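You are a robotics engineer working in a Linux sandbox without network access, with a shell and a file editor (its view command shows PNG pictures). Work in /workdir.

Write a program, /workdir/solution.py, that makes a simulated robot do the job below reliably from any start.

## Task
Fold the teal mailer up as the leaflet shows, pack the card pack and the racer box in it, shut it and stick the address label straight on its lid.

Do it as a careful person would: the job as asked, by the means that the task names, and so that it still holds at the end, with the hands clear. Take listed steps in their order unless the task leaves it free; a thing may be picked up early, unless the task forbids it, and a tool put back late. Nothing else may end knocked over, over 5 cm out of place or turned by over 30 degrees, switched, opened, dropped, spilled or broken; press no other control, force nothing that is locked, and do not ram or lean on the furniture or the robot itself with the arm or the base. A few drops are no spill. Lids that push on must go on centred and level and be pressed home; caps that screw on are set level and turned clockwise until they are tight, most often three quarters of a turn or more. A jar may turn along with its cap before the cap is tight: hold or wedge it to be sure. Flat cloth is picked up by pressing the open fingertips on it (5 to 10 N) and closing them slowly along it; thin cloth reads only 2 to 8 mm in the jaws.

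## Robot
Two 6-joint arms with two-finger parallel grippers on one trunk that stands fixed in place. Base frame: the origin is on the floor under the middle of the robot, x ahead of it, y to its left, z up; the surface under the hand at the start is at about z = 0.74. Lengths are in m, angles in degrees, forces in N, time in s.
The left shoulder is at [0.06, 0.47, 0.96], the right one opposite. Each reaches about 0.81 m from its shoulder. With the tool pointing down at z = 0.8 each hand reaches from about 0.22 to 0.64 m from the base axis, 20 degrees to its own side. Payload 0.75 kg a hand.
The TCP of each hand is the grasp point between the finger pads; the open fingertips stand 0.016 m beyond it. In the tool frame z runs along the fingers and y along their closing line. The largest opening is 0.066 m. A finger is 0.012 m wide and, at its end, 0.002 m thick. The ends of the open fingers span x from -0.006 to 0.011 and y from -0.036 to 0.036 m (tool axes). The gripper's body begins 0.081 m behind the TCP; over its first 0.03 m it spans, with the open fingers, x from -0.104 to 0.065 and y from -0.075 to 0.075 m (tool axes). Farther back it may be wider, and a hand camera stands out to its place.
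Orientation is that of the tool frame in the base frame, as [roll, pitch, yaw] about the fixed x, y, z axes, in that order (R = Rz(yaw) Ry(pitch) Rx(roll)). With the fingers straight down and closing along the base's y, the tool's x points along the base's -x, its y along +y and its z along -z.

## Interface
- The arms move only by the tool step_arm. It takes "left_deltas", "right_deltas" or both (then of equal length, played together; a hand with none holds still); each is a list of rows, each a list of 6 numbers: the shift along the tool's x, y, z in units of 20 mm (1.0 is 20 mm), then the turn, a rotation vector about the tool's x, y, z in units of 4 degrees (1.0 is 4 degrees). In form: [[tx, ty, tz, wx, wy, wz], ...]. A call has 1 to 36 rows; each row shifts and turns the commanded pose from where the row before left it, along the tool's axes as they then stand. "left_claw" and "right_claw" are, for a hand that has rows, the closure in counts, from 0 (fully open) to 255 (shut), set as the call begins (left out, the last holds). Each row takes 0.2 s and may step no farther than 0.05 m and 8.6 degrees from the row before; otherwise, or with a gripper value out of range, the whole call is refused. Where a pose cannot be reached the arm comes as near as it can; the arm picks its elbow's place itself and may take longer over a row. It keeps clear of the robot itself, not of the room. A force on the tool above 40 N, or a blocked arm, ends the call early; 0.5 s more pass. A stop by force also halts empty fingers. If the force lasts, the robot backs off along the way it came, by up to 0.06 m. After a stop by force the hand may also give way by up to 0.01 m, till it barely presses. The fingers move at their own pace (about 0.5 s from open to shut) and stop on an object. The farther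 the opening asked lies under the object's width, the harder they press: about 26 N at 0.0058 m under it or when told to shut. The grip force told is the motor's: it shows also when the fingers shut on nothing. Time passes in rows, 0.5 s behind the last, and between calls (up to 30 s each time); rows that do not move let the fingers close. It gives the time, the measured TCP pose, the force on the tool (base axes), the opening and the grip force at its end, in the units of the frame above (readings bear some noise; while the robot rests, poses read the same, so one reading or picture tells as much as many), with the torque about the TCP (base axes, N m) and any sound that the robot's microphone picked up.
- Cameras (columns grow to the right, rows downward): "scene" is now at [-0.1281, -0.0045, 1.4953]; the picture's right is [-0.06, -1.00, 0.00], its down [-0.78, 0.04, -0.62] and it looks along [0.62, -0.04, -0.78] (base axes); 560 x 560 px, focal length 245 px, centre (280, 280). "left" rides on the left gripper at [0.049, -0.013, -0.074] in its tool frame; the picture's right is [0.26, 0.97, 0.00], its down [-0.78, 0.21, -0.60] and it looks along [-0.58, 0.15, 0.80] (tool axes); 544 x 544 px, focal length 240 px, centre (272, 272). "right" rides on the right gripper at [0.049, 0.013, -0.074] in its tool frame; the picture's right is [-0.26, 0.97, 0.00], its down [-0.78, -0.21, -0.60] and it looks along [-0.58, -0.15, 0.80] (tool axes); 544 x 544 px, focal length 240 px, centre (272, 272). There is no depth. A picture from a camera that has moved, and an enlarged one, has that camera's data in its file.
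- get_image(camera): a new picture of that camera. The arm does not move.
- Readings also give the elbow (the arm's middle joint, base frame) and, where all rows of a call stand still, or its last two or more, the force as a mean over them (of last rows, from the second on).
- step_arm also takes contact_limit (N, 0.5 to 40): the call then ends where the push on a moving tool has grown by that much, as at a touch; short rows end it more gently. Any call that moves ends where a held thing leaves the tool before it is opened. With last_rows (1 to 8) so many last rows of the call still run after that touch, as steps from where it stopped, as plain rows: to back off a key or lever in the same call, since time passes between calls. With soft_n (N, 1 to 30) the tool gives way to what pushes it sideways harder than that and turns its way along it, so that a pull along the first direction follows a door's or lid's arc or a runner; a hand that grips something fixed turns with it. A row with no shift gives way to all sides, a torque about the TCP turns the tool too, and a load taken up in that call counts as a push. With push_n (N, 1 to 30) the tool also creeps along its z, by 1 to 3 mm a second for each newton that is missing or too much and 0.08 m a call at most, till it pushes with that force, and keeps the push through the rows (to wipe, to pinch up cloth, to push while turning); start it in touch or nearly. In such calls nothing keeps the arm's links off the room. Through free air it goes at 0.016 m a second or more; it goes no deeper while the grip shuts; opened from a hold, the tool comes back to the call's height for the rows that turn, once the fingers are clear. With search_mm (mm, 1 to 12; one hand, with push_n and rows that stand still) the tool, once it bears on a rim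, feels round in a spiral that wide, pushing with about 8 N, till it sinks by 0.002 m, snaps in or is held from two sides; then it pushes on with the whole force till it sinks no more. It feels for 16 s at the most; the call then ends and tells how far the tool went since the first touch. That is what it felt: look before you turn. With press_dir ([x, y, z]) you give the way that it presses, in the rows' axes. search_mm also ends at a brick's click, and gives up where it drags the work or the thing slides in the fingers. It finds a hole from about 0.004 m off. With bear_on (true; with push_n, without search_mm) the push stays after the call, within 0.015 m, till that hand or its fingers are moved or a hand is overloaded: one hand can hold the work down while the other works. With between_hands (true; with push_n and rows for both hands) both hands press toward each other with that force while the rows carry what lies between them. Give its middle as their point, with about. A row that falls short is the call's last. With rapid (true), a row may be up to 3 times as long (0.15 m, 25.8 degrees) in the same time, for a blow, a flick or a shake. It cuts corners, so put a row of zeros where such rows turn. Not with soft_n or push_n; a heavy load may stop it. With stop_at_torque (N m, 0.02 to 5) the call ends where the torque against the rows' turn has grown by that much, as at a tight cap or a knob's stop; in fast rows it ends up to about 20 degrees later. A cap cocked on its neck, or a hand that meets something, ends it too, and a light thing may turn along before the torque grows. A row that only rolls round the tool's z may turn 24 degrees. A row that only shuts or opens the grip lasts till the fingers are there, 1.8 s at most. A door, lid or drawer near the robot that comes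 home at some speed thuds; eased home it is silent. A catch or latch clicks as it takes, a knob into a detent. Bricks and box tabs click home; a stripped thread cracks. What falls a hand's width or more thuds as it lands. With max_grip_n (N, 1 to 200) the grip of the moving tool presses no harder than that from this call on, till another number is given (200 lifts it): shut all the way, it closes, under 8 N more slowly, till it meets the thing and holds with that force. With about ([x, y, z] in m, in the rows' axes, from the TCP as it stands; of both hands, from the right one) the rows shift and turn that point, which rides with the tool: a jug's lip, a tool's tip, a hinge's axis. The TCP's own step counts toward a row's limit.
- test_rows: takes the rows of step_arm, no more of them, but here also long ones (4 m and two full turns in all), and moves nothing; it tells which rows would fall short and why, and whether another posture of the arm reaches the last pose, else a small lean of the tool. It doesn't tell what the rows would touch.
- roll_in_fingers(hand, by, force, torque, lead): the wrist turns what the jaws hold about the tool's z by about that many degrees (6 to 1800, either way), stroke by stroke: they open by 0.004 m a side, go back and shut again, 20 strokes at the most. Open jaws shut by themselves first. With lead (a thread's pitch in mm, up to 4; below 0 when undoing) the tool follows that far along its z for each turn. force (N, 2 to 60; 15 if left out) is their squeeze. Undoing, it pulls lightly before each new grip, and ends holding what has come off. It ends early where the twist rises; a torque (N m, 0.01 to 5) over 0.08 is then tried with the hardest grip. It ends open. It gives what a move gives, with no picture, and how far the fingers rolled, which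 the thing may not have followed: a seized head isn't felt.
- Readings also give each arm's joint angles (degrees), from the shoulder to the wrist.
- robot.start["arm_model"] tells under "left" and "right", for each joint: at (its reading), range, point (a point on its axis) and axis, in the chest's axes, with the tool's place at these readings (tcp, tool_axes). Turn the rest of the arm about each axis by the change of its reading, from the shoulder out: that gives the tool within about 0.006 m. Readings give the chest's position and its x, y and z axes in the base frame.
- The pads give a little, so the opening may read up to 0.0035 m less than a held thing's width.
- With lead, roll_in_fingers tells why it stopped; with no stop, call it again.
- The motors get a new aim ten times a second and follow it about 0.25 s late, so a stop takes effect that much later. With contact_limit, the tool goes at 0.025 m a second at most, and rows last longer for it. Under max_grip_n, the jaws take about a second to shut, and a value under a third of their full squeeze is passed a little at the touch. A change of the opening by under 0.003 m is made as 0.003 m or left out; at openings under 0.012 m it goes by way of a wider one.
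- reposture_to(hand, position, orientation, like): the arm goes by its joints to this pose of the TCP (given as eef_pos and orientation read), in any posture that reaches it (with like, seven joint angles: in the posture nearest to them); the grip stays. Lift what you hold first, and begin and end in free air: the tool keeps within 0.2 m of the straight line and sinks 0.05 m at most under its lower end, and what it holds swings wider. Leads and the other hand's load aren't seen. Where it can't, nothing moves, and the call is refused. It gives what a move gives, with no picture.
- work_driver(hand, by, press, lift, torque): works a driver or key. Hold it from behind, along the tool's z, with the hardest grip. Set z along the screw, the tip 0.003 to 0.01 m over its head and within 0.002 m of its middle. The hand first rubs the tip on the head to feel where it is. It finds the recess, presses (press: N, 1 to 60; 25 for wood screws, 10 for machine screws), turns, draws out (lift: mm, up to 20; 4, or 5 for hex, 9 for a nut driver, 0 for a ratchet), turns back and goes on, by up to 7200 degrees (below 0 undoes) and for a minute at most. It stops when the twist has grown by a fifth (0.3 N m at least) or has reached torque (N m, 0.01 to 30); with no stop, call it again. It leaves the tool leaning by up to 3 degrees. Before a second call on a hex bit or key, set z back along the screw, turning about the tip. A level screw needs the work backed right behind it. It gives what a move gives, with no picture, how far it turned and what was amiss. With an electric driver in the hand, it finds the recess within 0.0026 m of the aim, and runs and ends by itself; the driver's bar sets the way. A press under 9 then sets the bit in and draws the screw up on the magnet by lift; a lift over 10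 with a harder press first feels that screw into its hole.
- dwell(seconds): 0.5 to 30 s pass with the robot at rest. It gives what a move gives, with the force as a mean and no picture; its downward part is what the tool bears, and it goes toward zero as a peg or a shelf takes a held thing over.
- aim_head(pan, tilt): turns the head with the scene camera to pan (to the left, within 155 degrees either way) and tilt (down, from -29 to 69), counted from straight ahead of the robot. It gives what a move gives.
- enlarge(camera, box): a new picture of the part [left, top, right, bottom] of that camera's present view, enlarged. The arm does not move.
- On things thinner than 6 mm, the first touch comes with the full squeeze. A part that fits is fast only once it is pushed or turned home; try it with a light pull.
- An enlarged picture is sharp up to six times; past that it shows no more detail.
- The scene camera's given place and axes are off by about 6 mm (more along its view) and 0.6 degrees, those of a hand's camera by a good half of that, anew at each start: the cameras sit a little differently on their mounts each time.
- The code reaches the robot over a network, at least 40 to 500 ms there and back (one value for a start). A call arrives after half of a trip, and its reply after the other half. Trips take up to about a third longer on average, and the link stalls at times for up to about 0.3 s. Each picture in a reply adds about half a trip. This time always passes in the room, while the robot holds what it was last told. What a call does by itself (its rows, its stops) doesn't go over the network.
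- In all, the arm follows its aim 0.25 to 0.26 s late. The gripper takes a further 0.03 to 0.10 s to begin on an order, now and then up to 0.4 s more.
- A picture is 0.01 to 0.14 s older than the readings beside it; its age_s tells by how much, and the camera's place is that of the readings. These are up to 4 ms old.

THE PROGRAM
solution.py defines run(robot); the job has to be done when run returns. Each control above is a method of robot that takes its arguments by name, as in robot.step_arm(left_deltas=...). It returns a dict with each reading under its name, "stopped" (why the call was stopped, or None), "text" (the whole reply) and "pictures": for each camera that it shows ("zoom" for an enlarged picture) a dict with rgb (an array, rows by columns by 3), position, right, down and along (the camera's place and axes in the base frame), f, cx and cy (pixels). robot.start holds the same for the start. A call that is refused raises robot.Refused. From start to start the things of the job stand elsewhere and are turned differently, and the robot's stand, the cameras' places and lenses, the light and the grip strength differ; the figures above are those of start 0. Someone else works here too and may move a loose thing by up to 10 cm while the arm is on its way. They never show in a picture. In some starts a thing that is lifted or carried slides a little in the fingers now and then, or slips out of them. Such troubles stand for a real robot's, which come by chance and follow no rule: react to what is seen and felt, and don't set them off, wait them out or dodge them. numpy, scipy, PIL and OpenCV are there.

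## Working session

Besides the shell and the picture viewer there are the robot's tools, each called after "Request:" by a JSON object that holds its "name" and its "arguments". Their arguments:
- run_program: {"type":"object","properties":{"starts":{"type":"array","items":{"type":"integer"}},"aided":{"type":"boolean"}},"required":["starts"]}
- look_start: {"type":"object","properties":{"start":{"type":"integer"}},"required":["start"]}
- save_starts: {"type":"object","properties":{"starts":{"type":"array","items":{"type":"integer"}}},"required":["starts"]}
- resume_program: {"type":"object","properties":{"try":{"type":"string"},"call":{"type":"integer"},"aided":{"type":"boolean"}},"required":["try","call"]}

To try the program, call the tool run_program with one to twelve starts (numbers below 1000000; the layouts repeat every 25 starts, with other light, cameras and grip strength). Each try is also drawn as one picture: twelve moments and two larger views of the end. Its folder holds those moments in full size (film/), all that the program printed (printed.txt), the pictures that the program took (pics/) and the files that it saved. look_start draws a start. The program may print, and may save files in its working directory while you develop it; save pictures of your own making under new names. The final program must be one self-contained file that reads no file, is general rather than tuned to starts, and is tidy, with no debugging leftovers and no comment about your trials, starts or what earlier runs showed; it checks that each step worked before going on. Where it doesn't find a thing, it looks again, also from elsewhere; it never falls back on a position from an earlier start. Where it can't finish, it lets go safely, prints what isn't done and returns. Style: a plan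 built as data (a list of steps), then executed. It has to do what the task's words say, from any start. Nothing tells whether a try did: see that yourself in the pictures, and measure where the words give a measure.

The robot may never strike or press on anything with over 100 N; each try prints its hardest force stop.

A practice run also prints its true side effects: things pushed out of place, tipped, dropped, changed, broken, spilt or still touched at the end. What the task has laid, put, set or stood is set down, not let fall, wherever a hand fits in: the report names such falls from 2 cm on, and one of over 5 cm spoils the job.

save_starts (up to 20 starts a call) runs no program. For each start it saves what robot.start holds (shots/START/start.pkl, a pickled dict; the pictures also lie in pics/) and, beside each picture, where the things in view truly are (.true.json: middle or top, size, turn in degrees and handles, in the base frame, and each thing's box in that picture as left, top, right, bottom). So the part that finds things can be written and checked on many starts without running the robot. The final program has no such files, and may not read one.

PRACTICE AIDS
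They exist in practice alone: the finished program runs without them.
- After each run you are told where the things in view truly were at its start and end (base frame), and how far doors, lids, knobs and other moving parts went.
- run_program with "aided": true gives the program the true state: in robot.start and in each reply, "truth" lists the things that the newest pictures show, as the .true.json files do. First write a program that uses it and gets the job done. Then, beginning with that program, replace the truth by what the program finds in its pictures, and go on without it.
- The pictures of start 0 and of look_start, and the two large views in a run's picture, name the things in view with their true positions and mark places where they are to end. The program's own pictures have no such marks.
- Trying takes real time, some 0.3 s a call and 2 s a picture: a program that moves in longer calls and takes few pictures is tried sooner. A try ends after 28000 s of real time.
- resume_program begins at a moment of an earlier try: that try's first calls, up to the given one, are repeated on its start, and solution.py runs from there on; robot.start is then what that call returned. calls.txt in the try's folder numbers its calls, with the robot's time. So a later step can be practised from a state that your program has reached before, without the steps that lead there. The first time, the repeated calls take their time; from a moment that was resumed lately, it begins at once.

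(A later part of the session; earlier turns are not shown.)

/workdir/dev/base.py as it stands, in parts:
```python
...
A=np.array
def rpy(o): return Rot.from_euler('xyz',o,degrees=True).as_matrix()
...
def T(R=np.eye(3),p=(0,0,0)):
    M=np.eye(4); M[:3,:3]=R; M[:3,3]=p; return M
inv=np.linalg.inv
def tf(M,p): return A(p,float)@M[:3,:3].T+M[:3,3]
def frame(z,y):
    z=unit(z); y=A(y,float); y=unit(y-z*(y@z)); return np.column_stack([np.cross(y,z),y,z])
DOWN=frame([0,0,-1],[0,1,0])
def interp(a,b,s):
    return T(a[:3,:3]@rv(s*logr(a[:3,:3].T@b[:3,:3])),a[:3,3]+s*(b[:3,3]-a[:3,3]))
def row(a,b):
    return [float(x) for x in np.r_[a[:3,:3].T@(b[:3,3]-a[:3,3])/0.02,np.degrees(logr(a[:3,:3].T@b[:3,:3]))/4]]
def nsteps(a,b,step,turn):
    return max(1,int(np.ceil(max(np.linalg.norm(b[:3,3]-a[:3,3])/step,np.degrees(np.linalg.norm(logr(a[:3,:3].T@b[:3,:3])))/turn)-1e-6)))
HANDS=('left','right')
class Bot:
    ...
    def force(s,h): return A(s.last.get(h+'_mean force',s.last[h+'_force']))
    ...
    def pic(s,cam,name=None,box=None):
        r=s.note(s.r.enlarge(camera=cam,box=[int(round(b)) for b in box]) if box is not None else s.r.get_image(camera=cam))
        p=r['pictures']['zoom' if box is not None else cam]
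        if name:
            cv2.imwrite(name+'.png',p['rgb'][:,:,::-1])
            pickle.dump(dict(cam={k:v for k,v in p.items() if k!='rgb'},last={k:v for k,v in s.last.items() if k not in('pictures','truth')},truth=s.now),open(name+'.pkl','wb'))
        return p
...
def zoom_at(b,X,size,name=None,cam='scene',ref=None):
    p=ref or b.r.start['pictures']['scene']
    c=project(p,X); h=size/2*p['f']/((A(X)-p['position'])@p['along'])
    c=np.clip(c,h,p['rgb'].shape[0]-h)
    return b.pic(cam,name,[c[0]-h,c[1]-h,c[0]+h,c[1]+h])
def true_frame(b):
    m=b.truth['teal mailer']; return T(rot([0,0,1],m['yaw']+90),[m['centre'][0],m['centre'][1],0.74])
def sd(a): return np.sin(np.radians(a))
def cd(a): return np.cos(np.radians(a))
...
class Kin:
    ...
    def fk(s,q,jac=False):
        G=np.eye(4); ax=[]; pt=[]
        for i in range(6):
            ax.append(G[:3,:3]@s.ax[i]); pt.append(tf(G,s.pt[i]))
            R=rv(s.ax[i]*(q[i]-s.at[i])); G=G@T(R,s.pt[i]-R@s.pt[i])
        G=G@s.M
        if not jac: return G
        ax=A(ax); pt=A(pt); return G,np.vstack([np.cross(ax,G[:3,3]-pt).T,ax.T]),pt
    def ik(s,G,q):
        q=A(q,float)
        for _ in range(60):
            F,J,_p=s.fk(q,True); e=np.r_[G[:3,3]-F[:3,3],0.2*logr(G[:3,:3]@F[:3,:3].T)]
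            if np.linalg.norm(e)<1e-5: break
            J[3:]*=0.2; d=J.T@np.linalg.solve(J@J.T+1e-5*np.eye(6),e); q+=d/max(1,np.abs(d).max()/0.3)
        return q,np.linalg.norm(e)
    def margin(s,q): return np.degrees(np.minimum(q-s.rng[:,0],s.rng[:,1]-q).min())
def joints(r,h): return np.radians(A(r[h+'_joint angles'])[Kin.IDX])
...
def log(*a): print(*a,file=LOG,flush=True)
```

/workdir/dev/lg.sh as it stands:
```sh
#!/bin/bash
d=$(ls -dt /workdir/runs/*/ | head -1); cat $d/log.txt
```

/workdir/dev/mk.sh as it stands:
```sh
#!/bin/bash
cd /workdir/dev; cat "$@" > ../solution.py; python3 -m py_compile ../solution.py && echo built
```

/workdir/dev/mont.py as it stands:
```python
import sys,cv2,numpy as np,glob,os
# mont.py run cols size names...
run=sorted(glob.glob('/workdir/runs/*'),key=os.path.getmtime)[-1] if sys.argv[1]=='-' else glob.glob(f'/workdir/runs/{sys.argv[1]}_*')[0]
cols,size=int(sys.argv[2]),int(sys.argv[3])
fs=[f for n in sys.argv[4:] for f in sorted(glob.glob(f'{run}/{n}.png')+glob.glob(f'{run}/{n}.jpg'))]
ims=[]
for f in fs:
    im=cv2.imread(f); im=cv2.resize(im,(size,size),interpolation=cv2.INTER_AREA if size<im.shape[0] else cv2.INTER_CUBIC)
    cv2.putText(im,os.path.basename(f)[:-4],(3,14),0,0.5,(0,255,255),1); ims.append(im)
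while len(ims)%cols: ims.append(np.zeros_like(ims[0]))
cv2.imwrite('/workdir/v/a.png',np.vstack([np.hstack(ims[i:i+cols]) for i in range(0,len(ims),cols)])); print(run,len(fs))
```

```bash
cd /workdir/dev; cat > ctl.py <<'E'
TIP=T(p=[0,0,0.016])
class Arm:
    STIFF=A([110,190,170,30,60,15.0])
    def __init__(s,name,start):
        s.name=name; s.kin=Kin(start['arm_model'][name],A([0,0,0.96])); s.off=np.zeros(6)
        s.up=np.radians([0.1,0.15,0.65,0.35,-0.1,0.15]); s.dn=np.radians([-0.1,-1.4,0.05,0.0,-0.5,-0.25])
        s.read(start); s.resync(); s.claw=0
    def read(s,r):
        s.seen=T(rpy(r[s.name+'_orientation']),r[s.name+'_eef_pos']); s.q=s.kin.ik(s.seen,joints(r,s.name))[0]
        s.force=A(r.get(s.name+'_mean force',r[s.name+'_force'])); s.width=r[s.name+'_width']
    def resync(s): s.cmd=s.seen; s.qc=s.q.copy(); s.goal=s.pose; s.qg=s.q.copy()
    @property
    def pose(s): return s.kin.fk(s.q+s.off)@TIP
    def joints_for(s,G,q):
        q,e=s.kin.ik(G@inv(TIP),q+s.off)
        if e>1e-3 or s.kin.margin(q-s.off)<0.5: raise RuntimeError(f'{s.name} out of reach {np.degrees(q).round(0)} {e}')
        return q-s.off
    def commands(s,path,force=None):
        mid,half=(s.up+s.dn)/2,(s.up-s.dn)/2
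        st=np.clip((s.qc-s.q-mid)/half,-1,1); q=s.q; out=[]; run=np.zeros(6)
        for i,G in enumerate(path):
            qn=s.joints_for(G,q); d=qn-q; q=qn
            run=np.where(d*run<0,d,run+d)
            st=np.clip(st+d/np.radians(0.04),-1,1); qc=q+mid+half*st
            if force is not None: qc=qc+s.kin.fk(q,True)[1][:3].T@A(force,float)/s.STIFF
            out.append(qc)
        s.qg=q; s.run=run; return out
    def learn(s):
        lag=s.qc-s.q; m=np.abs(s.run)>np.radians(0.08); lim=np.radians([0.3,0.6,0.7,0.5,0.6,0.5])
        for j in np.flatnonzero(m):
            e=s.up if s.run[j]>0 else s.dn; e[j]+=0.7*np.clip(lag[j]-e[j],-lim[j],lim[j])
        w=np.maximum(s.up-s.dn,np.radians([0.1,0.8,0.2,0.1,0.1,0.1])); c=(s.up+s.dn)/2; s.up,s.dn=c+w/2,c-w/2
class Rig(Bot):
    def __init__(s,robot,model=None):
        s.arm={}; Bot.__init__(s,robot); st=dict(robot.start); st['arm_model']=model or st['arm_model']
        s.arm={h:Arm(h,st) for h in HANDS}; s.L,s.R=s.arm['left'],s.arm['right']
    def note(s,r):
        Bot.note(s,r)
        if 'left_eef_pos' in r:
            for a in s.arm.values(): a.read(r)
        return r
    def go(s,left=None,right=None,step=0.03,turn=6.5,hold=1,lc=None,rc=None,free=False,lf=None,rf=None,**kw):
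        W={h:(w if isinstance(w,list) else [w]) for h,w in (('left',left),('right',right)) if w is not None}
        P={h:[s.arm[h].goal] for h in W}
        for i in range(max([len(w) for w in W.values()],default=0)):
            tg={h:W[h][min(i,len(W[h])-1)] for h in W}; k=max(nsteps(P[h][-1],tg[h],step,turn) for h in W)
            for h in W: a=P[h][-1]; P[h]+=[interp(a,tg[h],(j+1)/k) for j in range(k)]
        Q={h:s.arm[h].commands(P[h][1:],lf if h=='left' else rf) for h in W}
        C={h:[s.arm[h].cmd] for h in W}; claws={'left':lc,'right':rc}
        for i in range(max([len(q) for q in Q.values()],default=0)):
            tg={h:s.arm[h].kin.fk(Q[h][i]) for h in W}; k=max(nsteps(C[h][-1],tg[h],0.049,8.4) for h in W)
            for h in W: a=C[h][-1]; C[h]+=[interp(a,tg[h],(j+1)/k) for j in range(k)]
        n=max([len(c) for c in C.values()],default=1)
        for h in HANDS:
            if claws[h] is not None and h not in C: C[h]=[s.arm[h].cmd]*n
        for h in C: C[h]+=[C[h][-1]]*hold
        N=n+hold-1
        for i in range(0,N,36):
            a={}
            for h in C:
                a[h+'_deltas']=[row(C[h][j],C[h][j+1]) for j in range(i,min(i+36,N))]
                if claws[h] is not None: a[h+'_claw']=s.arm[h].claw=int(claws[h])
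            r=s.note(s.r.step_arm(**a,**kw))
            if r['stopped']:
                log('STOP',r['stopped'][:90])
                for h in C: s.arm[h].resync()
                return r
        for h in W:
            a=s.arm[h]; a.cmd=C[h][-1]; a.qc=Q[h][-1]; a.goal=P[h][-1]
            if free: a.learn()
        return r
    def settle(s,hs=HANDS,tol=0.0008,n=3):
        for _ in range(n):
            W={h:s.arm[h].goal for h in hs if np.linalg.norm((s.arm[h].pose-s.arm[h].goal)[:3,3])>tol}
            if not W: break
            s.go(**W,free=True)
    def err(s,h): a=s.arm[h]; return ((a.pose-a.goal)[:3,3]*1000).round(1)
def at(M,p,R,fy=0.0): return M@T(R,A(p,float)/1000)@T(p=[0,-fy/1000,0])
def where(a,M,fy=0.0): return (tf(inv(M)@a.pose,[0,fy/1000,0])*1000).round(1)
OFF13={'left':[-0.24,-0.33,0.57,0.55,-0.63,-0.09],'right':[-0.7,-0.11,-0.41,3.49,-0.46,0.25]}
def rig13(robot):
    b=Rig(robot)
    for h in HANDS: b.arm[h].off=np.radians(OFF13[h]); b.arm[h].resync()
    return b
E
cat > e5.py <<'E'
def run(robot):
    b=rig13(robot); M=true_frame(b); rng=np.random.default_rng(0)
    RL=frame([0,-sd(20),-cd(20)],[1,0,0])
    RR=frame([0,sd(35),-cd(35)],[0,1,0]); fy=-34
    for i in range(10):
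        s=40 if i<5 else 6
        b.go(left=at(M,A([-60,30,70])+rng.uniform(-s,s,3),RL),right=at(M,A([-60,-150,70])+rng.uniform(-s,s,3),RR,fy),lc=255,rc=0,free=True)
        o=[b.err('left'),b.err('right')]
        for k in range(2): b.settle(n=1); o+=[b.err('left'),b.err('right')]
        log(*o[::2],'|',*o[1::2])
    for a in (b.L,b.R): log(np.degrees(a.up).round(2),np.degrees(a.dn).round(2))
    def st(tag): log(tag,where(b.L,M),b.L.force.round(0),where(b.R,M,fy),b.R.force.round(0),{k:v['now'] for k,v in b.now.items() if abs(v.get('now',0))>0.4},b.truth['teal mailer']['centre'][:2])
    X=-85
    b.go(left=at(M,[-45,30,8],RL),right=at(M,[X,-155,8],RR,fy),free=True); b.settle(); st(8)
    b.pic('right','r0')
    for z in [4,2,1,0,-1]:
        b.go(left=at(M,[-45,30,max(z,2)],RL),right=at(M,[X,-155,z],RR,fy),lf=[0,0,-(4-z)*4]); st(z)
    for i,(y,z) in enumerate([(-150,1),(-145,1),(-142,1),(-140,1),(-138,1),(-138,4),(-137,8),(-135,15),(-128,27),(-115,35),(-100,35),(-90,35),(-120,35),(-80,35),(-120,35),(-60,30),(-120,35)]):
        b.go(right=at(M,[X,y,z],RR,fy),step=0.004 if i<10 else 0.02); st((y,z))
        if i in(4,6,9): zoom_at(b,tf(M,[X/1000,-0.12,0.02]),0.15,f'p{i}'); b.pic('right',f'r{i}')
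E
./mk.sh base.py ctl.py e5.py
```

```text
built
```

Request:
{"name": "run_program", "arguments": {"starts": [13], "aided": true}}

```text
start 13: the program ran to its end; ended at 76 s after 63 calls; force stops 1, the hardest at 46 N; side effects: order box is still touched; picture: runs/010_start13/film.png
truly, at the start (base frame, m): teal mailer middle [0.348, 0.0, 0.741], turned -90.0 degrees; card pack middle [0.345, 0.323, 0.758], turned -6.0 degrees; teal mailer inside top [0.352, 0.0, 0.743], turned -90.0 degrees; racer box middle [0.365, 0.452, 0.76], turned -13.0 degrees; address label middle [0.278, -0.348, 0.815], turned -99.0 degrees; teal mailer right outer wall middle [0.347, -0.126, 0.741], turned to -0.0 degrees (shut 90.0, open 0.0); teal mailer left inner wall middle [0.348, 0.197, 0.741], turned to 0.0 degrees (shut 90.0, open 0.0); teal mailer right wall top middle [0.347, -0.162, 0.741], turned to 0.0 degrees (shut 90.0, open 0.0); teal mailer right front ear middle [0.26, -0.115, 0.741], turned to -0.0 degrees (shut 90.0, open 0.0); teal mailer left wall top middle [0.348, 0.162, 0.741], turned to 0.0 degrees (shut 90.0, open 0.0); teal mailer right back ear middle [0.435, -0.115, 0.741], turned to 0.0 degrees (shut 90.0, open 0.0); teal mailer right inner wall middle [0.347, -0.197, 0.741], turned to 0.0 degrees (shut 90.0, open 0.0); teal mailer left outer wall middle [0.348, 0.126, 0.741], turned to -0.0 degrees (shut 90.0, open 0.0); teal mailer front wall middle [0.259, 0.0, 0.741], turned to 0.0 degrees (shut 90.0, open 0.0); teal mailer back wall middle [0.437, 0.0, 0.741], turned to -0.0 degrees (shut 90.0, open 0.0); teal mailer left back ear middle [0.436, 0.115, 0.741], turned to 0.0 degrees (shut 90.0, open 0.0)
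truly, at the end (base frame, m): teal mailer middle [0.348, 0.0, 0.742], turned -90.0 degrees; card pack middle [0.345, 0.323, 0.758], turned -6.0 degrees; teal mailer inside top [0.352, 0.0, 0.743], turned -90.0 degrees; racer box middle [0.365, 0.452, 0.76], turned -13.0 degrees; address label middle [0.278, -0.348, 0.815], turned -99.0 degrees; teal mailer front wall middle [0.259, 0.0, 0.742], turned to 0.0 degrees (shut 90.0, open 0.0); teal mailer right front ear middle [0.26, -0.115, 0.742], turned to 0.0 degrees (shut 90.0, open 0.0); teal mailer left front ear middle [0.261, 0.115, 0.742], turned to 0.0 degrees (shut 90.0, open 0.0); teal mailer left outer wall middle [0.348, 0.126, 0.742], turned to -0.0 degrees (shut 90.0, open 0.0); teal mailer right outer wall middle [0.348, -0.126, 0.742], turned to 0.0 degrees (shut 90.0, open 0.0); teal mailer right wall top middle [0.348, -0.162, 0.742], turned to -0.0 degrees (shut 90.0, open 0.0); teal mailer left wall top middle [0.348, 0.162, 0.742], turned to -0.0 degrees (shut 90.0, open 0.0); teal mailer right inner wall middle [0.348, -0.197, 0.742], turned to -0.0 degrees (shut 90.0, open 0.0); teal mailer back wall middle [0.437, 0.0, 0.742], turned to -0.0 degrees (shut 90.0, open 0.0); teal mailer left back ear middle [0.436, 0.115, 0.742], turned to 0.0 degrees (shut 90.0, open 0.0); teal mailer left inner wall middle [0.348, 0.197, 0.742], turned to -0.0 degrees (shut 90.0, open 0.0)
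truly, parts that move: teal mailer right outer wall turns from 90 (shut) to 0 (open) degrees: -0 at the start, -0 to -0 on the way, 0 at the end; teal mailer left inner wall turns from 90 (shut) to 0 (open) degrees: 0 at the start, 0 to 0 on the way, -0 at the end; teal mailer right wall top turns from 90 (shut) to 0 (open) degrees: 0 at the start, 0 to 0 on the way, -0 at the end; teal mailer right front ear turns from 90 (shut) to 0 (open) degrees: -0 at the start, -0 to -0 on the way, 0 at the end; teal mailer left wall top turns from 90 (shut) to 0 (open) degrees: 0 at the start, 0 to 0 on the way, -0 at the end; teal mailer right back ear turns from 90 (shut) to 0 (open) degrees: 0 at the start, 0 to 0 on the way, 0 at the end; teal mailer right inner wall turns from 90 (shut) to 0 (open) degrees: 0 at the start, 0 to 0 on the way, -0 at the end; teal mailer left outer wall turns from 90 (shut) to 0 (open) degrees: -0 at the start, -0 to -0 on the way, -0 at the end
```

```bash
cd /workdir/dev; ./lg.sh | cut -c1-220; python3 mont.py - 4 380 'p*' 'r*'
```

```text
[ 0.7  2.7 -0.6] [ 0.1  1.1 -0.4] [ 0.1 -0.6 -0.6] | [0.4 0.3 1.8] [ 0.2 -0.4 -0. ] [ 0.2 -0.4 -0.1]
[0.6 0.3 1.1] [1.6 1.4 0.6] [ 0.6 -0.6  0.6] | [-1.8 -0.3  0.5] [-1.8  0.6 -0.2] [ 0.8 -0.8 -0.4]
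[ 0.9  1.2 -2.1] [-0.1  0.3 -1.5] [-0.9 -0.8 -0.4] | [ 0.7 -0.   5. ] [-1.2 -0.1 -0.2] [-0.   0.3 -0.2]
[ 0.9 -0.   1.5] [ 1.  -0.   1.2] [0.2 0.3 0.2] | [0.4 1.6 3.3] [-0.5 -1.  -1.4] [-0.5  0.8 -0.1]
[-0.7  0.8 -0.7] [-0.5  0.6 -0.3] [-0.1  0.1  0.5] | [-0.4 -1.8 -1.7] [ 0.4 -0.8 -0.1] [ 0.1 -0.1 -0.5]
[-0.  -0.8  0.5] [-0.5  1.3 -1.7] [ 0.5 -1.5  1.9] | [-0.2  0.9  1.2] [-0.1  0.8  0.8] [-0.4 -0.1 -0.7]
[-0.2 -1.9  0.2] [-0.9  1.  -0.2] [ 0.7  0.5 -0.1] | [0.2 0.1 0.6] [0.1 0.  0.7] [ 0.  -0.1  0.7]
[-1.6  0.8 -1.3] [ 1.2  0.8 -0.3] [-0.4 -0.9  0.7] | [ 0.2 -0.5 -0. ] [ 0.4 -0.3  0.4] [ 0.7 -0.1  0.8]
[ 1.3 -0.3  0.4] [1.1 0.1 0.2] [-1.7  0.7 -1.1] | [-0.3  0.4 -0.3] [-0.5  0.3 -0.5] [-0.7  0.1 -0.7]
[ 0.1  0.9 -0.5] [ 0.7 -0.2 -0.5] [-1.   1.4 -0.3] | [-1.6  0.3 -1.7] [-1.6  0.4 -0.2] [1.4 0.2 1.1]
[ 0.27  0.38  0.41  0.71  0.06 -0.16] [-0.1  -1.2  -0.34  0.46 -0.38 -0.64]
[-0.05  0.67  0.23 -0.35  0.26  0.38] [-0.38 -0.78 -0.52 -0.57  0.04  0.26]
8 [-44.1  29.4   8.3] [ 4. -7. -3.] [ -85.1 -155.3    8.3] [ 4.  5. -7.] {} [0.348, 0.0]
4 [-43.2  29.    6.6] [-2.  1.  7.] [ -85.5 -156.4    3. ] [-3. -2.  5.] {} [0.348, 0.0]
2 [-43.1  28.9   6.4] [-2.  3. 21.] [ -83.9 -153.9    2.2] [-4. -5.  5.] {} [0.348, 0.0]
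1 [-43.   28.8   6.4] [ 3. -2. 28.] [ -83.6 -153.7    1.3] [4. 2. 4.] {} [0.348, 0.0]
0 [-43.   28.8   6.3] [ 4. -4. 35.] [ -83.6 -153.7    1.3] [ 3. -0.  6.] {} [0.348, 0.0]
-1 [-43.   28.9   6.3] [ 0. -1. 36.] [ -83.6 -153.6    1.3] [ 1. -1. 12.] {} [0.348, 0.0]
STOP stopped in row 3 (left hand): the force on the tool passed its limit at 46 N (the readings
(-150, 1) [-42.7  28.9   7. ] [-2.  3.  1.] [ -82.4 -149.4    2.7] [ 0.  2. -0.] {} [0.348, 0.0]
(-145, 1) [-42.7  28.9   7. ] [-3.  2.  1.] [ -82.5 -149.7    1.4] [ -6. -10.  12.] {} [0.348, 0.0]
(-142, 1) [-42.7  28.8   7. ] [-2.  2.  2.] [ -82.5 -149.6    1.4] [ -8. -16.  18.] {} [0.348, 0.0]
(-140, 1) [-42.7  28.8   7. ] [-2.  1.  1.] [ -81.4 -147.9    1.3] [ -8. -16.  19.] {} [0.348, 0.0]
(-138, 1) [-42.7  28.7   7. ] [-1.  2. -0.] [ -81.  -146.6    1.4] [ -8. -16.  17.] {} [0.348, 0.0]
(-138, 4) [-42.7  28.7   7. ] [-1.  1. -1.] [ -83.5 -141.9    2.3] [ 1. -1. -5.] {} [0.348, 0.0]
(-137, 8) [-42.7  28.6   7. ] [-1.  1.  1.] [ -83.6 -141.     5.8] [ 1.  0. -7.] {} [0.348, 0.0]
(-135, 15) [-42.7  28.6   7. ] [-0.  1. -0.] [ -84.1 -138.5   13.2] [-0. -2. -6.] {} [0.348, 0.0]
(-128, 27) [-42.7  28.6   7. ] [-1. -0.  0.] [ -84.  -132.5   24.4] [-0. -1. -6.] {} [0.348, 0.0]
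(-115, 35) [-42.8  28.5   7. ] [-2.  2. -0.] [ -83.8 -120.4   32.1] [ 0. -1. -6.] {} [0.348, 0.0]
(-100, 35) [-42.8  28.5   7. ] [-1.  0.  0.] [ -83.8 -105.    31.4] [-4. -6.  4.] {} [0.348, 0.0]
(-90, 35) [-42.8  28.5   7. ] [-0.  1.  1.] [-84.4 -95.1  31.1] [-3. -7.  3.] {} [0.348, 0.0]
(-120, 35) [-42.8  28.6   7. ] [-0.  1. -0.] [ -85.5 -126.    32. ] [ 5.  8. -7.] {} [0.348, 0.0]
(-80, 35) [-42.8  28.6   7. ] [-1.  0.  0.] [-83.9 -85.3  31.4] [-5. -7.  4.] {} [0.348, 0.0]
(-120, 35) [-42.8  28.6   6.9] [-1.  1.  1.] [ -84.4 -125.5   32.2] [ 5.  9. -7.] {} [0.348, 0.0]
(-60, 30) [-42.8  28.6   6.9] [-1.  0.  0.] [-83.2 -65.6  25.5] [-4. -8.  4.] {} [0.348, 0.0]
(-120, 35) [-42.9  28.5   6.9] [-0.  1.  1.] [ -85.2 -125.8   31.5] [ 4.  8. -7.] {} [0.348, 0.0]
/workdir/runs/010_start13 7
```

```bash
cd /workdir/dev; cat > e6.py <<'E'
def run(robot):
    b=rig13(robot); M=true_frame(b)
    RL=frame([0,-sd(20),-cd(20)],[1,0,0])
    RR=frame([0,sd(25),-cd(25)],[0,1,0]); fy=-33
    def st(tag): log(tag,b.L.force.round(0),where(b.R,M,fy),b.R.force.round(0),{k:v['now'] for k,v in b.now.items() if abs(v.get('now',0))>0.4},b.truth['teal mailer']['centre'][:2])
    X=-85
    for z in (60,30,50,20,8):
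        b.go(left=at(M,[-45,30,z+3],RL),right=at(M,[X,-150,z],RR,fy),free=True,lc=255,rc=0)
    b.settle(); st(8)
    b.pic('right','r0')
    b.go(left=at(M,[-45,30,6],RL),right=at(M,[X,-150,4],RR,fy),lf=[0,0,-10]); st(4)
    b.go(right=at(M,[X,-150,2],RR,fy)); st(2)
    for i,(y,z) in enumerate([(-146,2),(-143,2),(-141,2),(-139,2),(-139,5),(-138,9),(-136,15),(-130,27),(-115,35),(-100,35),(-90,35),(-120,35),(-80,35),(-120,35),(-60,30),(-120,35)]):
        b.go(right=at(M,[X,y,z],RR,fy),step=0.004 if i<10 else 0.02); st((y,z))
        if i in(3,5,8): zoom_at(b,tf(M,[X/1000,-0.12,0.02]),0.15,f'p{i}'); b.pic('right',f'r{i}')
E
./mk.sh base.py ctl.py e6.py
```

```text
built
```

Request:
{"name": "run_program", "arguments": {"starts": [13], "aided": true}}

```text
start 13: the program ran to its end; ended at 36 s after 31 calls; force stops 0; side effects: order box is still touched; picture: runs/011_start13/film.png
truly, at the start (base frame, m): teal mailer middle [0.348, 0.0, 0.741], turned -90.0 degrees; card pack middle [0.345, 0.323, 0.758], turned -6.0 degrees; teal mailer inside top [0.352, 0.0, 0.743], turned -90.0 degrees; racer box middle [0.365, 0.452, 0.76], turned -13.0 degrees; address label middle [0.278, -0.348, 0.815], turned -99.0 degrees; teal mailer right outer wall middle [0.347, -0.126, 0.741], turned to -0.0 degrees (shut 90.0, open 0.0); teal mailer left inner wall middle [0.348, 0.197, 0.741], turned to 0.0 degrees (shut 90.0, open 0.0); teal mailer right wall top middle [0.347, -0.162, 0.741], turned to 0.0 degrees (shut 90.0, open 0.0); teal mailer right front ear middle [0.26, -0.115, 0.741], turned to -0.0 degrees (shut 90.0, open 0.0); teal mailer left wall top middle [0.348, 0.162, 0.741], turned to 0.0 degrees (shut 90.0, open 0.0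); teal mailer right back ear middle [0.435, -0.115, 0.741], turned to 0.0 degrees (shut 90.0, open 0.0); teal mailer right inner wall middle [0.347, -0.197, 0.741], turned to 0.0 degrees (shut 90.0, open 0.0); teal mailer left outer wall middle [0.348, 0.126, 0.741], turned to -0.0 degrees (shut 90.0, open 0.0); teal mailer front wall middle [0.259, 0.0, 0.741], turned to 0.0 degrees (shut 90.0, open 0.0); teal mailer back wall middle [0.437, 0.0, 0.741], turned to -0.0 degrees (shut 90.0, open 0.0); teal mailer left back ear middle [0.436, 0.115, 0.741], turned to 0.0 degrees (shut 90.0, open 0.0)
truly, at the end (base frame, m): teal mailer middle [0.348, 0.0, 0.741], turned -90.0 degrees; card pack middle [0.345, 0.323, 0.758], turned -6.0 degrees; teal mailer inside top [0.352, 0.0, 0.743], turned -90.0 degrees; racer box middle [0.365, 0.452, 0.76], turned -13.0 degrees; address label middle [0.278, -0.348, 0.815], turned -99.0 degrees; teal mailer front wall middle [0.259, 0.001, 0.742], turned to 0.0 degrees (shut 90.0, open 0.0); teal mailer right front ear middle [0.26, -0.114, 0.742], turned to 0.0 degrees (shut 90.0, open 0.0); teal mailer left front ear middle [0.261, 0.116, 0.742], turned to 0.0 degrees (shut 90.0, open 0.0); teal mailer left outer wall middle [0.348, 0.126, 0.742], turned to 0.0 degrees (shut 90.0, open 0.0); teal mailer right outer wall middle [0.348, -0.126, 0.742], turned to 0.0 degrees (shut 90.0, open 0.0); teal mailer right wall top middle [0.348, -0.161, 0.742], turned to -0.0 degrees (shut 90.0, open 0.0); teal mailer left wall top middle [0.349, 0.162, 0.742], turned to -0.0 degrees (shut 90.0, open 0.0); teal mailer back wall middle [0.437, 0.0, 0.742], turned to 0.0 degrees (shut 90.0, open 0.0); teal mailer right inner wall middle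 [0.347, -0.197, 0.742], turned to -0.0 degrees (shut 90.0, open 0.0); teal mailer left back ear middle [0.436, 0.115, 0.742], turned to 0.0 degrees (shut 90.0, open 0.0); teal mailer left inner wall middle [0.349, 0.198, 0.742], turned to -0.0 degrees (shut 90.0, open 0.0)
truly, parts that move: teal mailer right outer wall turns from 90 (shut) to 0 (open) degrees: -0 at the start, -0 to -0 on the way, 0 at the end; teal mailer left inner wall turns from 90 (shut) to 0 (open) degrees: 0 at the start, 0 to 0 on the way, -0 at the end; teal mailer right wall top turns from 90 (shut) to 0 (open) degrees: 0 at the start, 0 to 0 on the way, -0 at the end; teal mailer right front ear turns from 90 (shut) to 0 (open) degrees: -0 at the start, -0 to -0 on the way, 0 at the end; teal mailer left wall top turns from 90 (shut) to 0 (open) degrees: 0 at the start, 0 to 0 on the way, -0 at the end; teal mailer right back ear turns from 90 (shut) to 0 (open) degrees: 0 at the start, 0 to 0 on the way, 0 at the end; teal mailer right inner wall turns from 90 (shut) to 0 (open) degrees: 0 at the start, 0 to 0 on the way, -0 at the end; teal mailer left outer wall turns from 90 (shut) to 0 (open) degrees: -0 at the start, -0 to -0 on the way, 0 at the end
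```

```bash
cd /workdir/dev; ./lg.sh | cut -c1-220; python3 mont.py - 4 380 'p*' 'r*'
```

```text
8 [-5.  8.  5.] [ -85.3 -150.1    7.9] [-2. -3.  4.] {} [0.348, 0.0]
4 [ 3. -2. 24.] [ -84.1 -149.3    4.6] [-6. -5.  4.] {} [0.348, 0.0]
2 [ 1. -4. 23.] [ -85.  -150.5    1.8] [ 1. -0.  5.] {} [0.348, 0.0]
(-146, 2) [ 2. -3. 22.] [ -85.1 -144.6    2.1] [-3. -6.  5.] {} [0.348, 0.0]
(-143, 2) [ 1. -3. 24.] [ -83.9 -142.     2.3] [-4. -6.  3.] {} [0.348, 0.0]
(-141, 2) [ 3. -3. 23.] [ -84.5 -141.     2.8] [-4. -6.  3.] {} [0.348, 0.0]
(-139, 2) [ 2. -2. 23.] [ -83.9 -138.2    2.5] [-4. -6.  3.] {} [0.348, 0.0]
(-139, 5) [ 1. -2. 22.] [ -85.  -137.5    7.3] [ 4.  8. -7.] {} [0.348, 0.0]
(-138, 9) [ 1. -3. 23.] [ -84.2 -137.6   11.3] [-1. -1. -7.] {} [0.348, 0.0]
(-136, 15) [ 1. -2. 23.] [ -83.5 -135.    16.4] [-0. -0. -8.] {} [0.348, 0.0]
(-130, 27) [ 2. -2. 22.] [ -83.9 -129.7   28.5] [ 0.  0. -8.] {} [0.348, 0.0]
(-115, 35) [ 1. -1. 21.] [ -84.5 -116.3   34.2] [-5. -7.  2.] {} [0.348, 0.0]
(-100, 35) [-1. -2. 22.] [ -84.  -101.    34.8] [-4. -8.  2.] {} [0.348, 0.0]
(-90, 35) [ 1. -1. 21.] [-84.8 -91.2  35.4] [-5. -8.  3.] {} [0.348, 0.0]
(-120, 35) [ 1. -0. 23.] [ -84.5 -119.4   37. ] [ 5.  9. -6.] {} [0.348, 0.0]
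(-80, 35) [ 0. -2. 22.] [-85.2 -81.9  35.4] [-4. -7.  2.] {} [0.348, 0.0]
(-120, 35) [ 1.  0. 22.] [ -85.  -120.1   36.4] [ 5.  9. -6.] {} [0.348, 0.0]
(-60, 30) [-1.  3. 22.] [-80.9 -64.1  32.5] [ -9. -20.   9.] {} [0.348, 0.0]
(-120, 35) [-1.  2. 22.] [ -85.  -119.4   36.4] [ 6.  8. -5.] {} [0.348, 0.0]
/workdir/runs/011_start13 7
```

```bash
cd /workdir/dev; cat > e7.py <<'E'
def run(robot):
    b=rig13(robot); M=true_frame(b); fy=-33
    b.go(left=T(DOWN,[0.3,0.3,1.0]),free=True)
    for t in (10,25,45,60):
      RR=frame([0,sd(t),-cd(t)],[0,1,0])
      for Y in (-120,-152):
        b.go(right=at(M,[-85,Y,25],RR,fy),free=True,rc=0); b.go(right=at(M,[-85,Y,9],RR,fy),free=True); b.settle(['right'])
        z=7
        while z>-6:
            b.go(right=at(M,[-85,Y,z],RR,fy)); z-=1.5
            if b.R.force[2]>11: break
        log(t,Y,z+1.5,where(b.R,M,fy),b.R.force.round(0))
        if Y==-152: b.pic('right',f'r{t}',[90,200,200,310]); zoom_at(b,tf(M,[-0.085,-0.15,0.0]),0.06,f'p{t}')
        b.go(right=at(M,[-85,Y,25],RR,fy))
      if t==45: b.go(right=at(M,[-85,Y,45],RR,fy))
E
./mk.sh base.py ctl.py e7.py
```

```text
built
```

Request:
{"name": "run_program", "arguments": {"starts": [13]}}

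```text
start 13: the program crashed; ended at 0 s after 0 calls; force stops 0; side effects: none; picture: runs/012_start13/film.png
truly, at the start (base frame, m): teal mailer middle [0.348, 0.0, 0.741], turned -90.0 degrees; card pack middle [0.345, 0.323, 0.758], turned -6.0 degrees; teal mailer inside top [0.352, 0.0, 0.743], turned -90.0 degrees; racer box middle [0.365, 0.452, 0.76], turned -13.0 degrees; address label middle [0.278, -0.348, 0.815], turned -99.0 degrees; teal mailer right outer wall middle [0.347, -0.126, 0.741], turned to -0.0 degrees (shut 90.0, open 0.0); teal mailer left inner wall middle [0.348, 0.197, 0.741], turned to 0.0 degrees (shut 90.0, open 0.0); teal mailer right wall top middle [0.347, -0.162, 0.741], turned to 0.0 degrees (shut 90.0, open 0.0); teal mailer right front ear middle [0.26, -0.115, 0.741], turned to -0.0 degrees (shut 90.0, open 0.0); teal mailer left wall top middle [0.348, 0.162, 0.741], turned to 0.0 degrees (shut 90.0, open 0.0); teal mailer right back ear middle [0.435, -0.115, 0.741], turned to 0.0 degrees (shut 90.0, open 0.0); teal mailer right inner wall middle [0.347, -0.197, 0.741], turned to 0.0 degrees (shut 90.0, open 0.0); teal mailer left outer wall middle [0.348, 0.126, 0.741], turned to -0.0 degrees (shut 90.0, open 0.0); teal mailer front wall middle [0.259, 0.0, 0.741], turned to 0.0 degrees (shut 90.0, open 0.0); teal mailer back wall middle [0.437, 0.0, 0.741], turned to -0.0 degrees (shut 90.0, open 0.0); teal mailer left back ear middle [0.436, 0.115, 0.741], turned to 0.0 degrees (shut 90.0, open 0.0)
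truly, at the end (base frame, m): teal mailer middle [0.348, 0.0, 0.741], turned -90.0 degrees; card pack middle [0.345, 0.323, 0.758], turned -6.0 degrees; teal mailer inside top [0.352, 0.0, 0.743], turned -90.0 degrees; racer box middle [0.365, 0.452, 0.76], turned -13.0 degrees; address label middle [0.278, -0.348, 0.815], turned -99.0 degrees; teal mailer right outer wall middle [0.347, -0.126, 0.741], turned to -0.0 degrees (shut 90.0, open 0.0); teal mailer left inner wall middle [0.348, 0.197, 0.741], turned to 0.0 degrees (shut 90.0, open 0.0); teal mailer right wall top middle [0.347, -0.162, 0.741], turned to 0.0 degrees (shut 90.0, open 0.0); teal mailer right front ear middle [0.26, -0.115, 0.741], turned to -0.0 degrees (shut 90.0, open 0.0); teal mailer left wall top middle [0.348, 0.162, 0.741], turned to 0.0 degrees (shut 90.0, open 0.0); teal mailer right back ear middle [0.435, -0.115, 0.741], turned to 0.0 degrees (shut 90.0, open 0.0); teal mailer right inner wall middle [0.347, -0.197, 0.741], turned to 0.0 degrees (shut 90.0, open 0.0); teal mailer left outer wall middle [0.348, 0.126, 0.741], turned to -0.0 degrees (shut 90.0, open 0.0); teal mailer front wall middle [0.259, 0.0, 0.741], turned to 0.0 degrees (shut 90.0, open 0.0); teal mailer back wall middle [0.437, 0.0, 0.741], turned to -0.0 degrees (shut 90.0, open 0.0); teal mailer left back ear middle [0.436, 0.115, 0.741], turned to 0.0 degrees (shut 90.0, open 0.0)
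truly, parts that move: teal mailer right outer wall turns from 90 (shut) to 0 (open) degrees: -0 at the start, -0 to -0 on the way, -0 at the end; teal mailer left inner wall turns from 90 (shut) to 0 (open) degrees: 0 at the start, 0 to 0 on the way, 0 at the end; teal mailer right wall top turns from 90 (shut) to 0 (open) degrees: 0 at the start, 0 to 0 on the way, 0 at the end; teal mailer right front ear turns from 90 (shut) to 0 (open) degrees: -0 at the start, -0 to -0 on the way, -0 at the end; teal mailer left wall top turns from 90 (shut) to 0 (open) degrees: 0 at the start, 0 to 0 on the way, 0 at the end; teal mailer right back ear turns from 90 (shut) to 0 (open) degrees: 0 at the start, 0 to 0 on the way, 0 at the end; teal mailer right inner wall turns from 90 (shut) to 0 (open) degrees: 0 at the start, 0 to 0 on the way, 0 at the end; teal mailer left outer wall turns from 90 (shut) to 0 (open) degrees: -0 at the start, -0 to -0 on the way, -0 at the end
Traceback (most recent call last):
  File "solution.py", line 202, in run
    b=rig13(robot); M=true_frame(b); fy=-33
                      ~~~~~~~~~~^^^
  File "solution.py", line 86, in true_frame
    m=b.truth['teal mailer']; return T(rot([0,0,1],m['yaw']+90),[m['centre'][0],m['centre'][1],0.74])
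      ~~~~~~~^^^^^^^^^^^^^^^
KeyError: 'teal mailer'
```

Request:
{"name": "run_program", "arguments": {"starts": [13], "aided": true}}

```text
start 13: the program ran to its end; ended at 103 s after 93 calls; force stops 0; side effects: none; picture: runs/013_start13/film.png
truly, at the start (base frame, m): teal mailer middle [0.348, 0.0, 0.741], turned -90.0 degrees; card pack middle [0.345, 0.323, 0.758], turned -6.0 degrees; teal mailer inside top [0.352, 0.0, 0.743], turned -90.0 degrees; racer box middle [0.365, 0.452, 0.76], turned -13.0 degrees; address label middle [0.278, -0.348, 0.815], turned -99.0 degrees; teal mailer right outer wall middle [0.347, -0.126, 0.741], turned to -0.0 degrees (shut 90.0, open 0.0); teal mailer left inner wall middle [0.348, 0.197, 0.741], turned to 0.0 degrees (shut 90.0, open 0.0); teal mailer right wall top middle [0.347, -0.162, 0.741], turned to 0.0 degrees (shut 90.0, open 0.0); teal mailer right front ear middle [0.26, -0.115, 0.741], turned to -0.0 degrees (shut 90.0, open 0.0); teal mailer left wall top middle [0.348, 0.162, 0.741], turned to 0.0 degrees (shut 90.0, open 0.0); teal mailer right back ear middle [0.435, -0.115, 0.741], turned to 0.0 degrees (shut 90.0, open 0.0); teal mailer right inner wall middle [0.347, -0.197, 0.741], turned to 0.0 degrees (shut 90.0, open 0.0); teal mailer left outer wall middle [0.348, 0.126, 0.741], turned to -0.0 degrees (shut 90.0, open 0.0); teal mailer front wall middle [0.259, 0.0, 0.741], turned to 0.0 degrees (shut 90.0, open 0.0); teal mailer back wall middle [0.437, 0.0, 0.741], turned to -0.0 degrees (shut 90.0, open 0.0); teal mailer left back ear middle [0.436, 0.115, 0.741], turned to 0.0 degrees (shut 90.0, open 0.0)
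truly, at the end (base frame, m): teal mailer middle [0.35, 0.003, 0.742], turned -91.0 degrees; card pack middle [0.345, 0.323, 0.758], turned -6.0 degrees; teal mailer inside top [0.354, 0.003, 0.743], turned -91.0 degrees; racer box middle [0.365, 0.452, 0.76], turned -13.0 degrees; address label middle [0.278, -0.348, 0.815], turned -99.0 degrees; teal mailer right front ear middle [0.261, -0.111, 0.742], turned to -0.0 degrees (shut 90.0, open 0.0); teal mailer right wall top middle [0.348, -0.159, 0.742], turned to -0.0 degrees (shut 90.0, open 0.0); teal mailer right outer wall middle [0.349, -0.123, 0.742], turned to 0.0 degrees (shut 90.0, open 0.0); teal mailer right inner wall middle [0.348, -0.194, 0.742], turned to -0.0 degrees (shut 90.0, open 0.0); teal mailer front wall middle [0.261, 0.004, 0.742], turned to 0.0 degrees (shut 90.0, open 0.0); teal mailer right back ear middle [0.437, -0.113, 0.742], turned to 0.0 degrees (shut 90.0, open 0.0); label feeder middle [0.319, -0.355, 0.777], turned -99.0 degrees; teal mailer back wall middle [0.439, 0.002, 0.742], turned to -0.0 degrees (shut 90.0, open 0.0); teal mailer right lid wing middle [0.526, -0.105, 0.742], turned to 0.0 degrees (shut 90.0, open 0.0); teal mailer left front ear middle [0.264, 0.119, 0.742], turned to 0.0 degrees (shut 90.0, open 0.0); order board middle [0.355, 0.392, 0.744], turned -9.0 degrees
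truly, parts that move: teal mailer right outer wall turns from 90 (shut) to 0 (open) degrees: -0 at the start, -0 to -0 on the way, 0 at the end; teal mailer left inner wall turns from 90 (shut) to 0 (open) degrees: 0 at the start, 0 to 0 on the way, 0 at the end; teal mailer right wall top turns from 90 (shut) to 0 (open) degrees: 0 at the start, 0 to 0 on the way, -0 at the end; teal mailer right front ear turns from 90 (shut) to 0 (open) degrees: -0 at the start, -0 to -0 on the way, -0 at the end; teal mailer left wall top turns from 90 (shut) to 0 (open) degrees: 0 at the start, 0 to 0 on the way, 0 at the end; teal mailer right back ear turns from 90 (shut) to 0 (open) degrees: 0 at the start, 0 to 0 on the way, 0 at the end; teal mailer right inner wall turns from 90 (shut) to 0 (open) degrees: 0 at the start, 0 to 0 on the way, -0 at the end; teal mailer left outer wall turns from 90 (shut) to 0 (open) degrees: -0 at the start, -0 to -0 on the way, 0 at the end
```

```bash
cd /workdir/dev; ./lg.sh | cut -c1-220; python3 mont.py - 4 380 'p*' 'r*'
```

```text
10 -120 1.0 [ -85.  -120.2    3.7] [-0. -1. 11.]
10 -152 -2.0 [ -84.3 -152.     1.2] [-0. -3. 16.]
25 -120 -0.5 [ -83.4 -117.9    4.1] [-0. -2. 12.]
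25 -152 -2.0 [ -83.4 -150.5    1.8] [ -5. -10.  14.]
45 -120 -0.5 [ -83.3 -117.4    4.7] [-2. -5. 12.]
45 -152 -0.5 [ -84.3 -150.8    2.4] [-6. -9. 13.]
60 -120 1.0 [ -84.  -118.2    4.9] [-5. -5. 11.]
60 -152 1.0 [ -85.  -152.     2.5] [-5. -5. 11.]
/workdir/runs/013_start13 8
```

View /workdir/v/a.png

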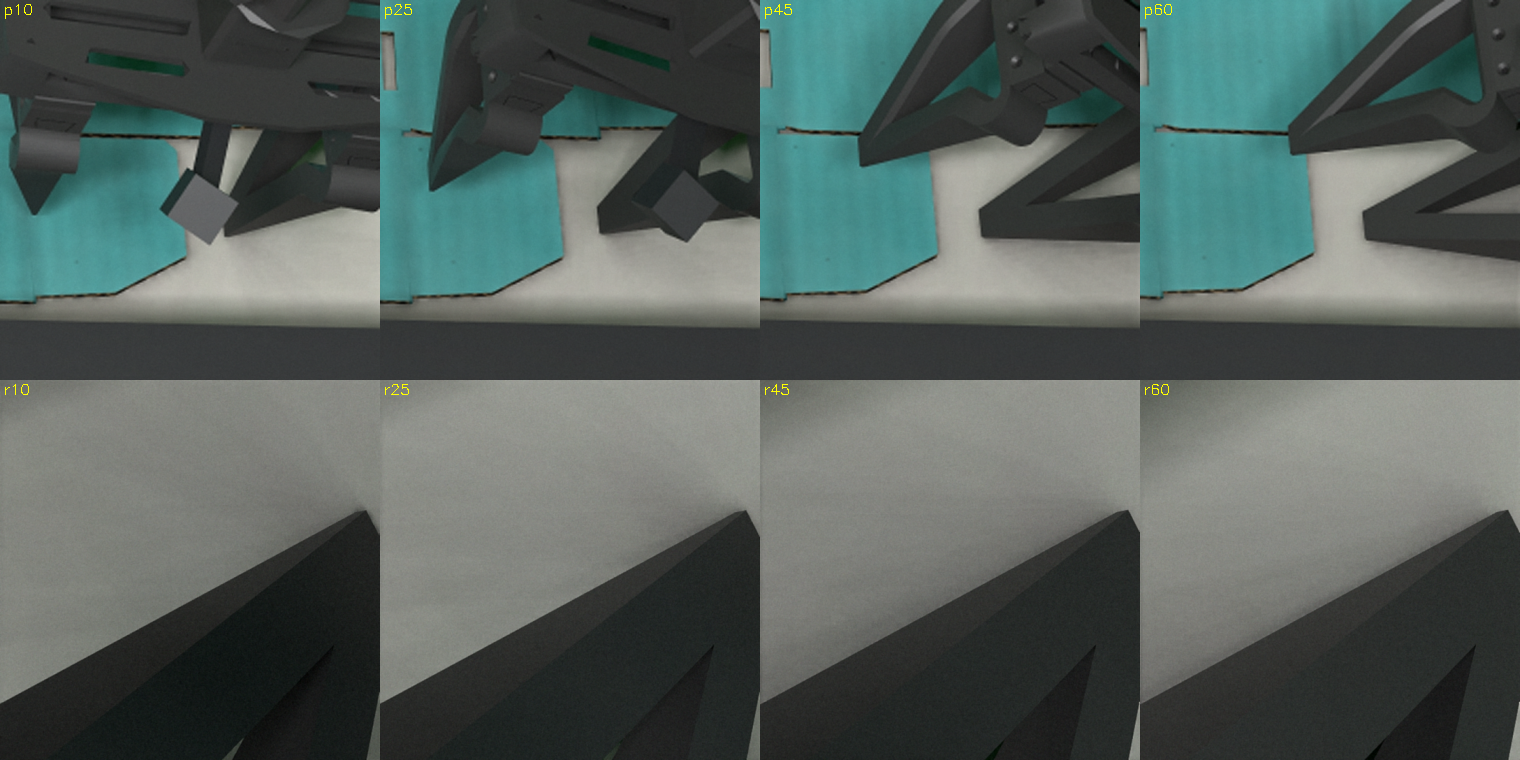

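```bash
cd /workdir/dev; sed -i 's/\[(-146,2),(-143,2),(-141,2),(-139,2),(-139,5),(-138,9),(-136,15),(-130,27),/[(-143,2),(-139,2),(-137,2),(-135,2),(-133,2),(-133,5),(-133,9),(-131,15),(-126,27),/; s/i in(3,5,8)/i in(4,6,9)/; s/(-60,30),(-120,35)/(-70,30),(-120,35)/' e6.py; ./mk.sh base.py ctl.py e6.py
```

```text
built
```

Request:
{"name": "run_program", "arguments": {"starts": [13], "aided": true}}

```text
start 13: the program ran to its end; ended at 39 s after 34 calls; force stops 0; side effects: order box is still touched; picture: runs/014_start13/film.png
truly, at the start (base frame, m): teal mailer middle [0.348, 0.0, 0.741], turned -90.0 degrees; card pack middle [0.345, 0.323, 0.758], turned -6.0 degrees; teal mailer inside top [0.352, 0.0, 0.743], turned -90.0 degrees; racer box middle [0.365, 0.452, 0.76], turned -13.0 degrees; address label middle [0.278, -0.348, 0.815], turned -99.0 degrees; teal mailer right outer wall middle [0.347, -0.126, 0.741], turned to -0.0 degrees (shut 90.0, open 0.0); teal mailer left inner wall middle [0.348, 0.197, 0.741], turned to 0.0 degrees (shut 90.0, open 0.0); teal mailer right wall top middle [0.347, -0.162, 0.741], turned to 0.0 degrees (shut 90.0, open 0.0); teal mailer right front ear middle [0.26, -0.115, 0.741], turned to -0.0 degrees (shut 90.0, open 0.0); teal mailer left wall top middle [0.348, 0.162, 0.741], turned to 0.0 degrees (shut 90.0, open 0.0); teal mailer right back ear middle [0.435, -0.115, 0.741], turned to 0.0 degrees (shut 90.0, open 0.0); teal mailer right inner wall middle [0.347, -0.197, 0.741], turned to 0.0 degrees (shut 90.0, open 0.0); teal mailer left outer wall middle [0.348, 0.126, 0.741], turned to -0.0 degrees (shut 90.0, open 0.0); teal mailer front wall middle [0.259, 0.0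, 0.741], turned to 0.0 degrees (shut 90.0, open 0.0); teal mailer back wall middle [0.437, 0.0, 0.741], turned to -0.0 degrees (shut 90.0, open 0.0); teal mailer left back ear middle [0.436, 0.115, 0.741], turned to 0.0 degrees (shut 90.0, open 0.0)
truly, at the end (base frame, m): teal mailer middle [0.348, 0.0, 0.741], turned -90.0 degrees; card pack middle [0.345, 0.323, 0.758], turned -6.0 degrees; teal mailer inside top [0.352, 0.0, 0.743], turned -90.0 degrees; racer box middle [0.365, 0.452, 0.76], turned -13.0 degrees; address label middle [0.278, -0.348, 0.815], turned -99.0 degrees; teal mailer front wall middle [0.259, 0.0, 0.742], turned to 0.0 degrees (shut 90.0, open 0.0); teal mailer right front ear middle [0.26, -0.115, 0.742], turned to 0.0 degrees (shut 90.0, open 0.0); teal mailer left front ear middle [0.261, 0.115, 0.742], turned to 0.0 degrees (shut 90.0, open 0.0); teal mailer left outer wall middle [0.348, 0.126, 0.741], turned to 0.0 degrees (shut 90.0, open 0.0); teal mailer right outer wall middle [0.348, -0.126, 0.742], turned to 0.0 degrees (shut 90.0, open 0.0); teal mailer right wall top middle [0.347, -0.162, 0.742], turned to -0.0 degrees (shut 90.0, open 0.0); teal mailer left wall top middle [0.348, 0.162, 0.742], turned to -0.0 degrees (shut 90.0, open 0.0); teal mailer back wall middle [0.437, 0.0, 0.742], turned to -0.0 degrees (shut 90.0, open 0.0); teal mailer right inner wall middle [0.347, -0.197, 0.742], turned to -0.0 degrees (shut 90.0, open 0.0); teal mailer left back ear middle [0.436, 0.115, 0.742], turned to 0.0 degrees (shut 90.0, open 0.0); teal mailer left inner wall middle [0.348, 0.197, 0.742], turned to -0.0 degrees (shut 90.0, open 0.0)
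truly, parts that move: teal mailer right outer wall turns from 90 (shut) to 0 (open) degrees: -0 at the start, -0 to -0 on the way, 0 at the end; teal mailer left inner wall turns from 90 (shut) to 0 (open) degrees: 0 at the start, 0 to 0 on the way, -0 at the end; teal mailer right wall top turns from 90 (shut) to 0 (open) degrees: 0 at the start, 0 to 0 on the way, -0 at the end; teal mailer right front ear turns from 90 (shut) to 0 (open) degrees: -0 at the start, -0 to 7.1 on the way, 0 at the end; teal mailer left wall top turns from 90 (shut) to 0 (open) degrees: 0 at the start, 0 to 0 on the way, -0 at the end; teal mailer right back ear turns from 90 (shut) to 0 (open) degrees: 0 at the start, 0 to 0 on the way, 0 at the end; teal mailer right inner wall turns from 90 (shut) to 0 (open) degrees: 0 at the start, 0 to 0 on the way, -0 at the end; teal mailer left outer wall turns from 90 (shut) to 0 (open) degrees: -0 at the start, -0 to -0 on the way, 0 at the end
```

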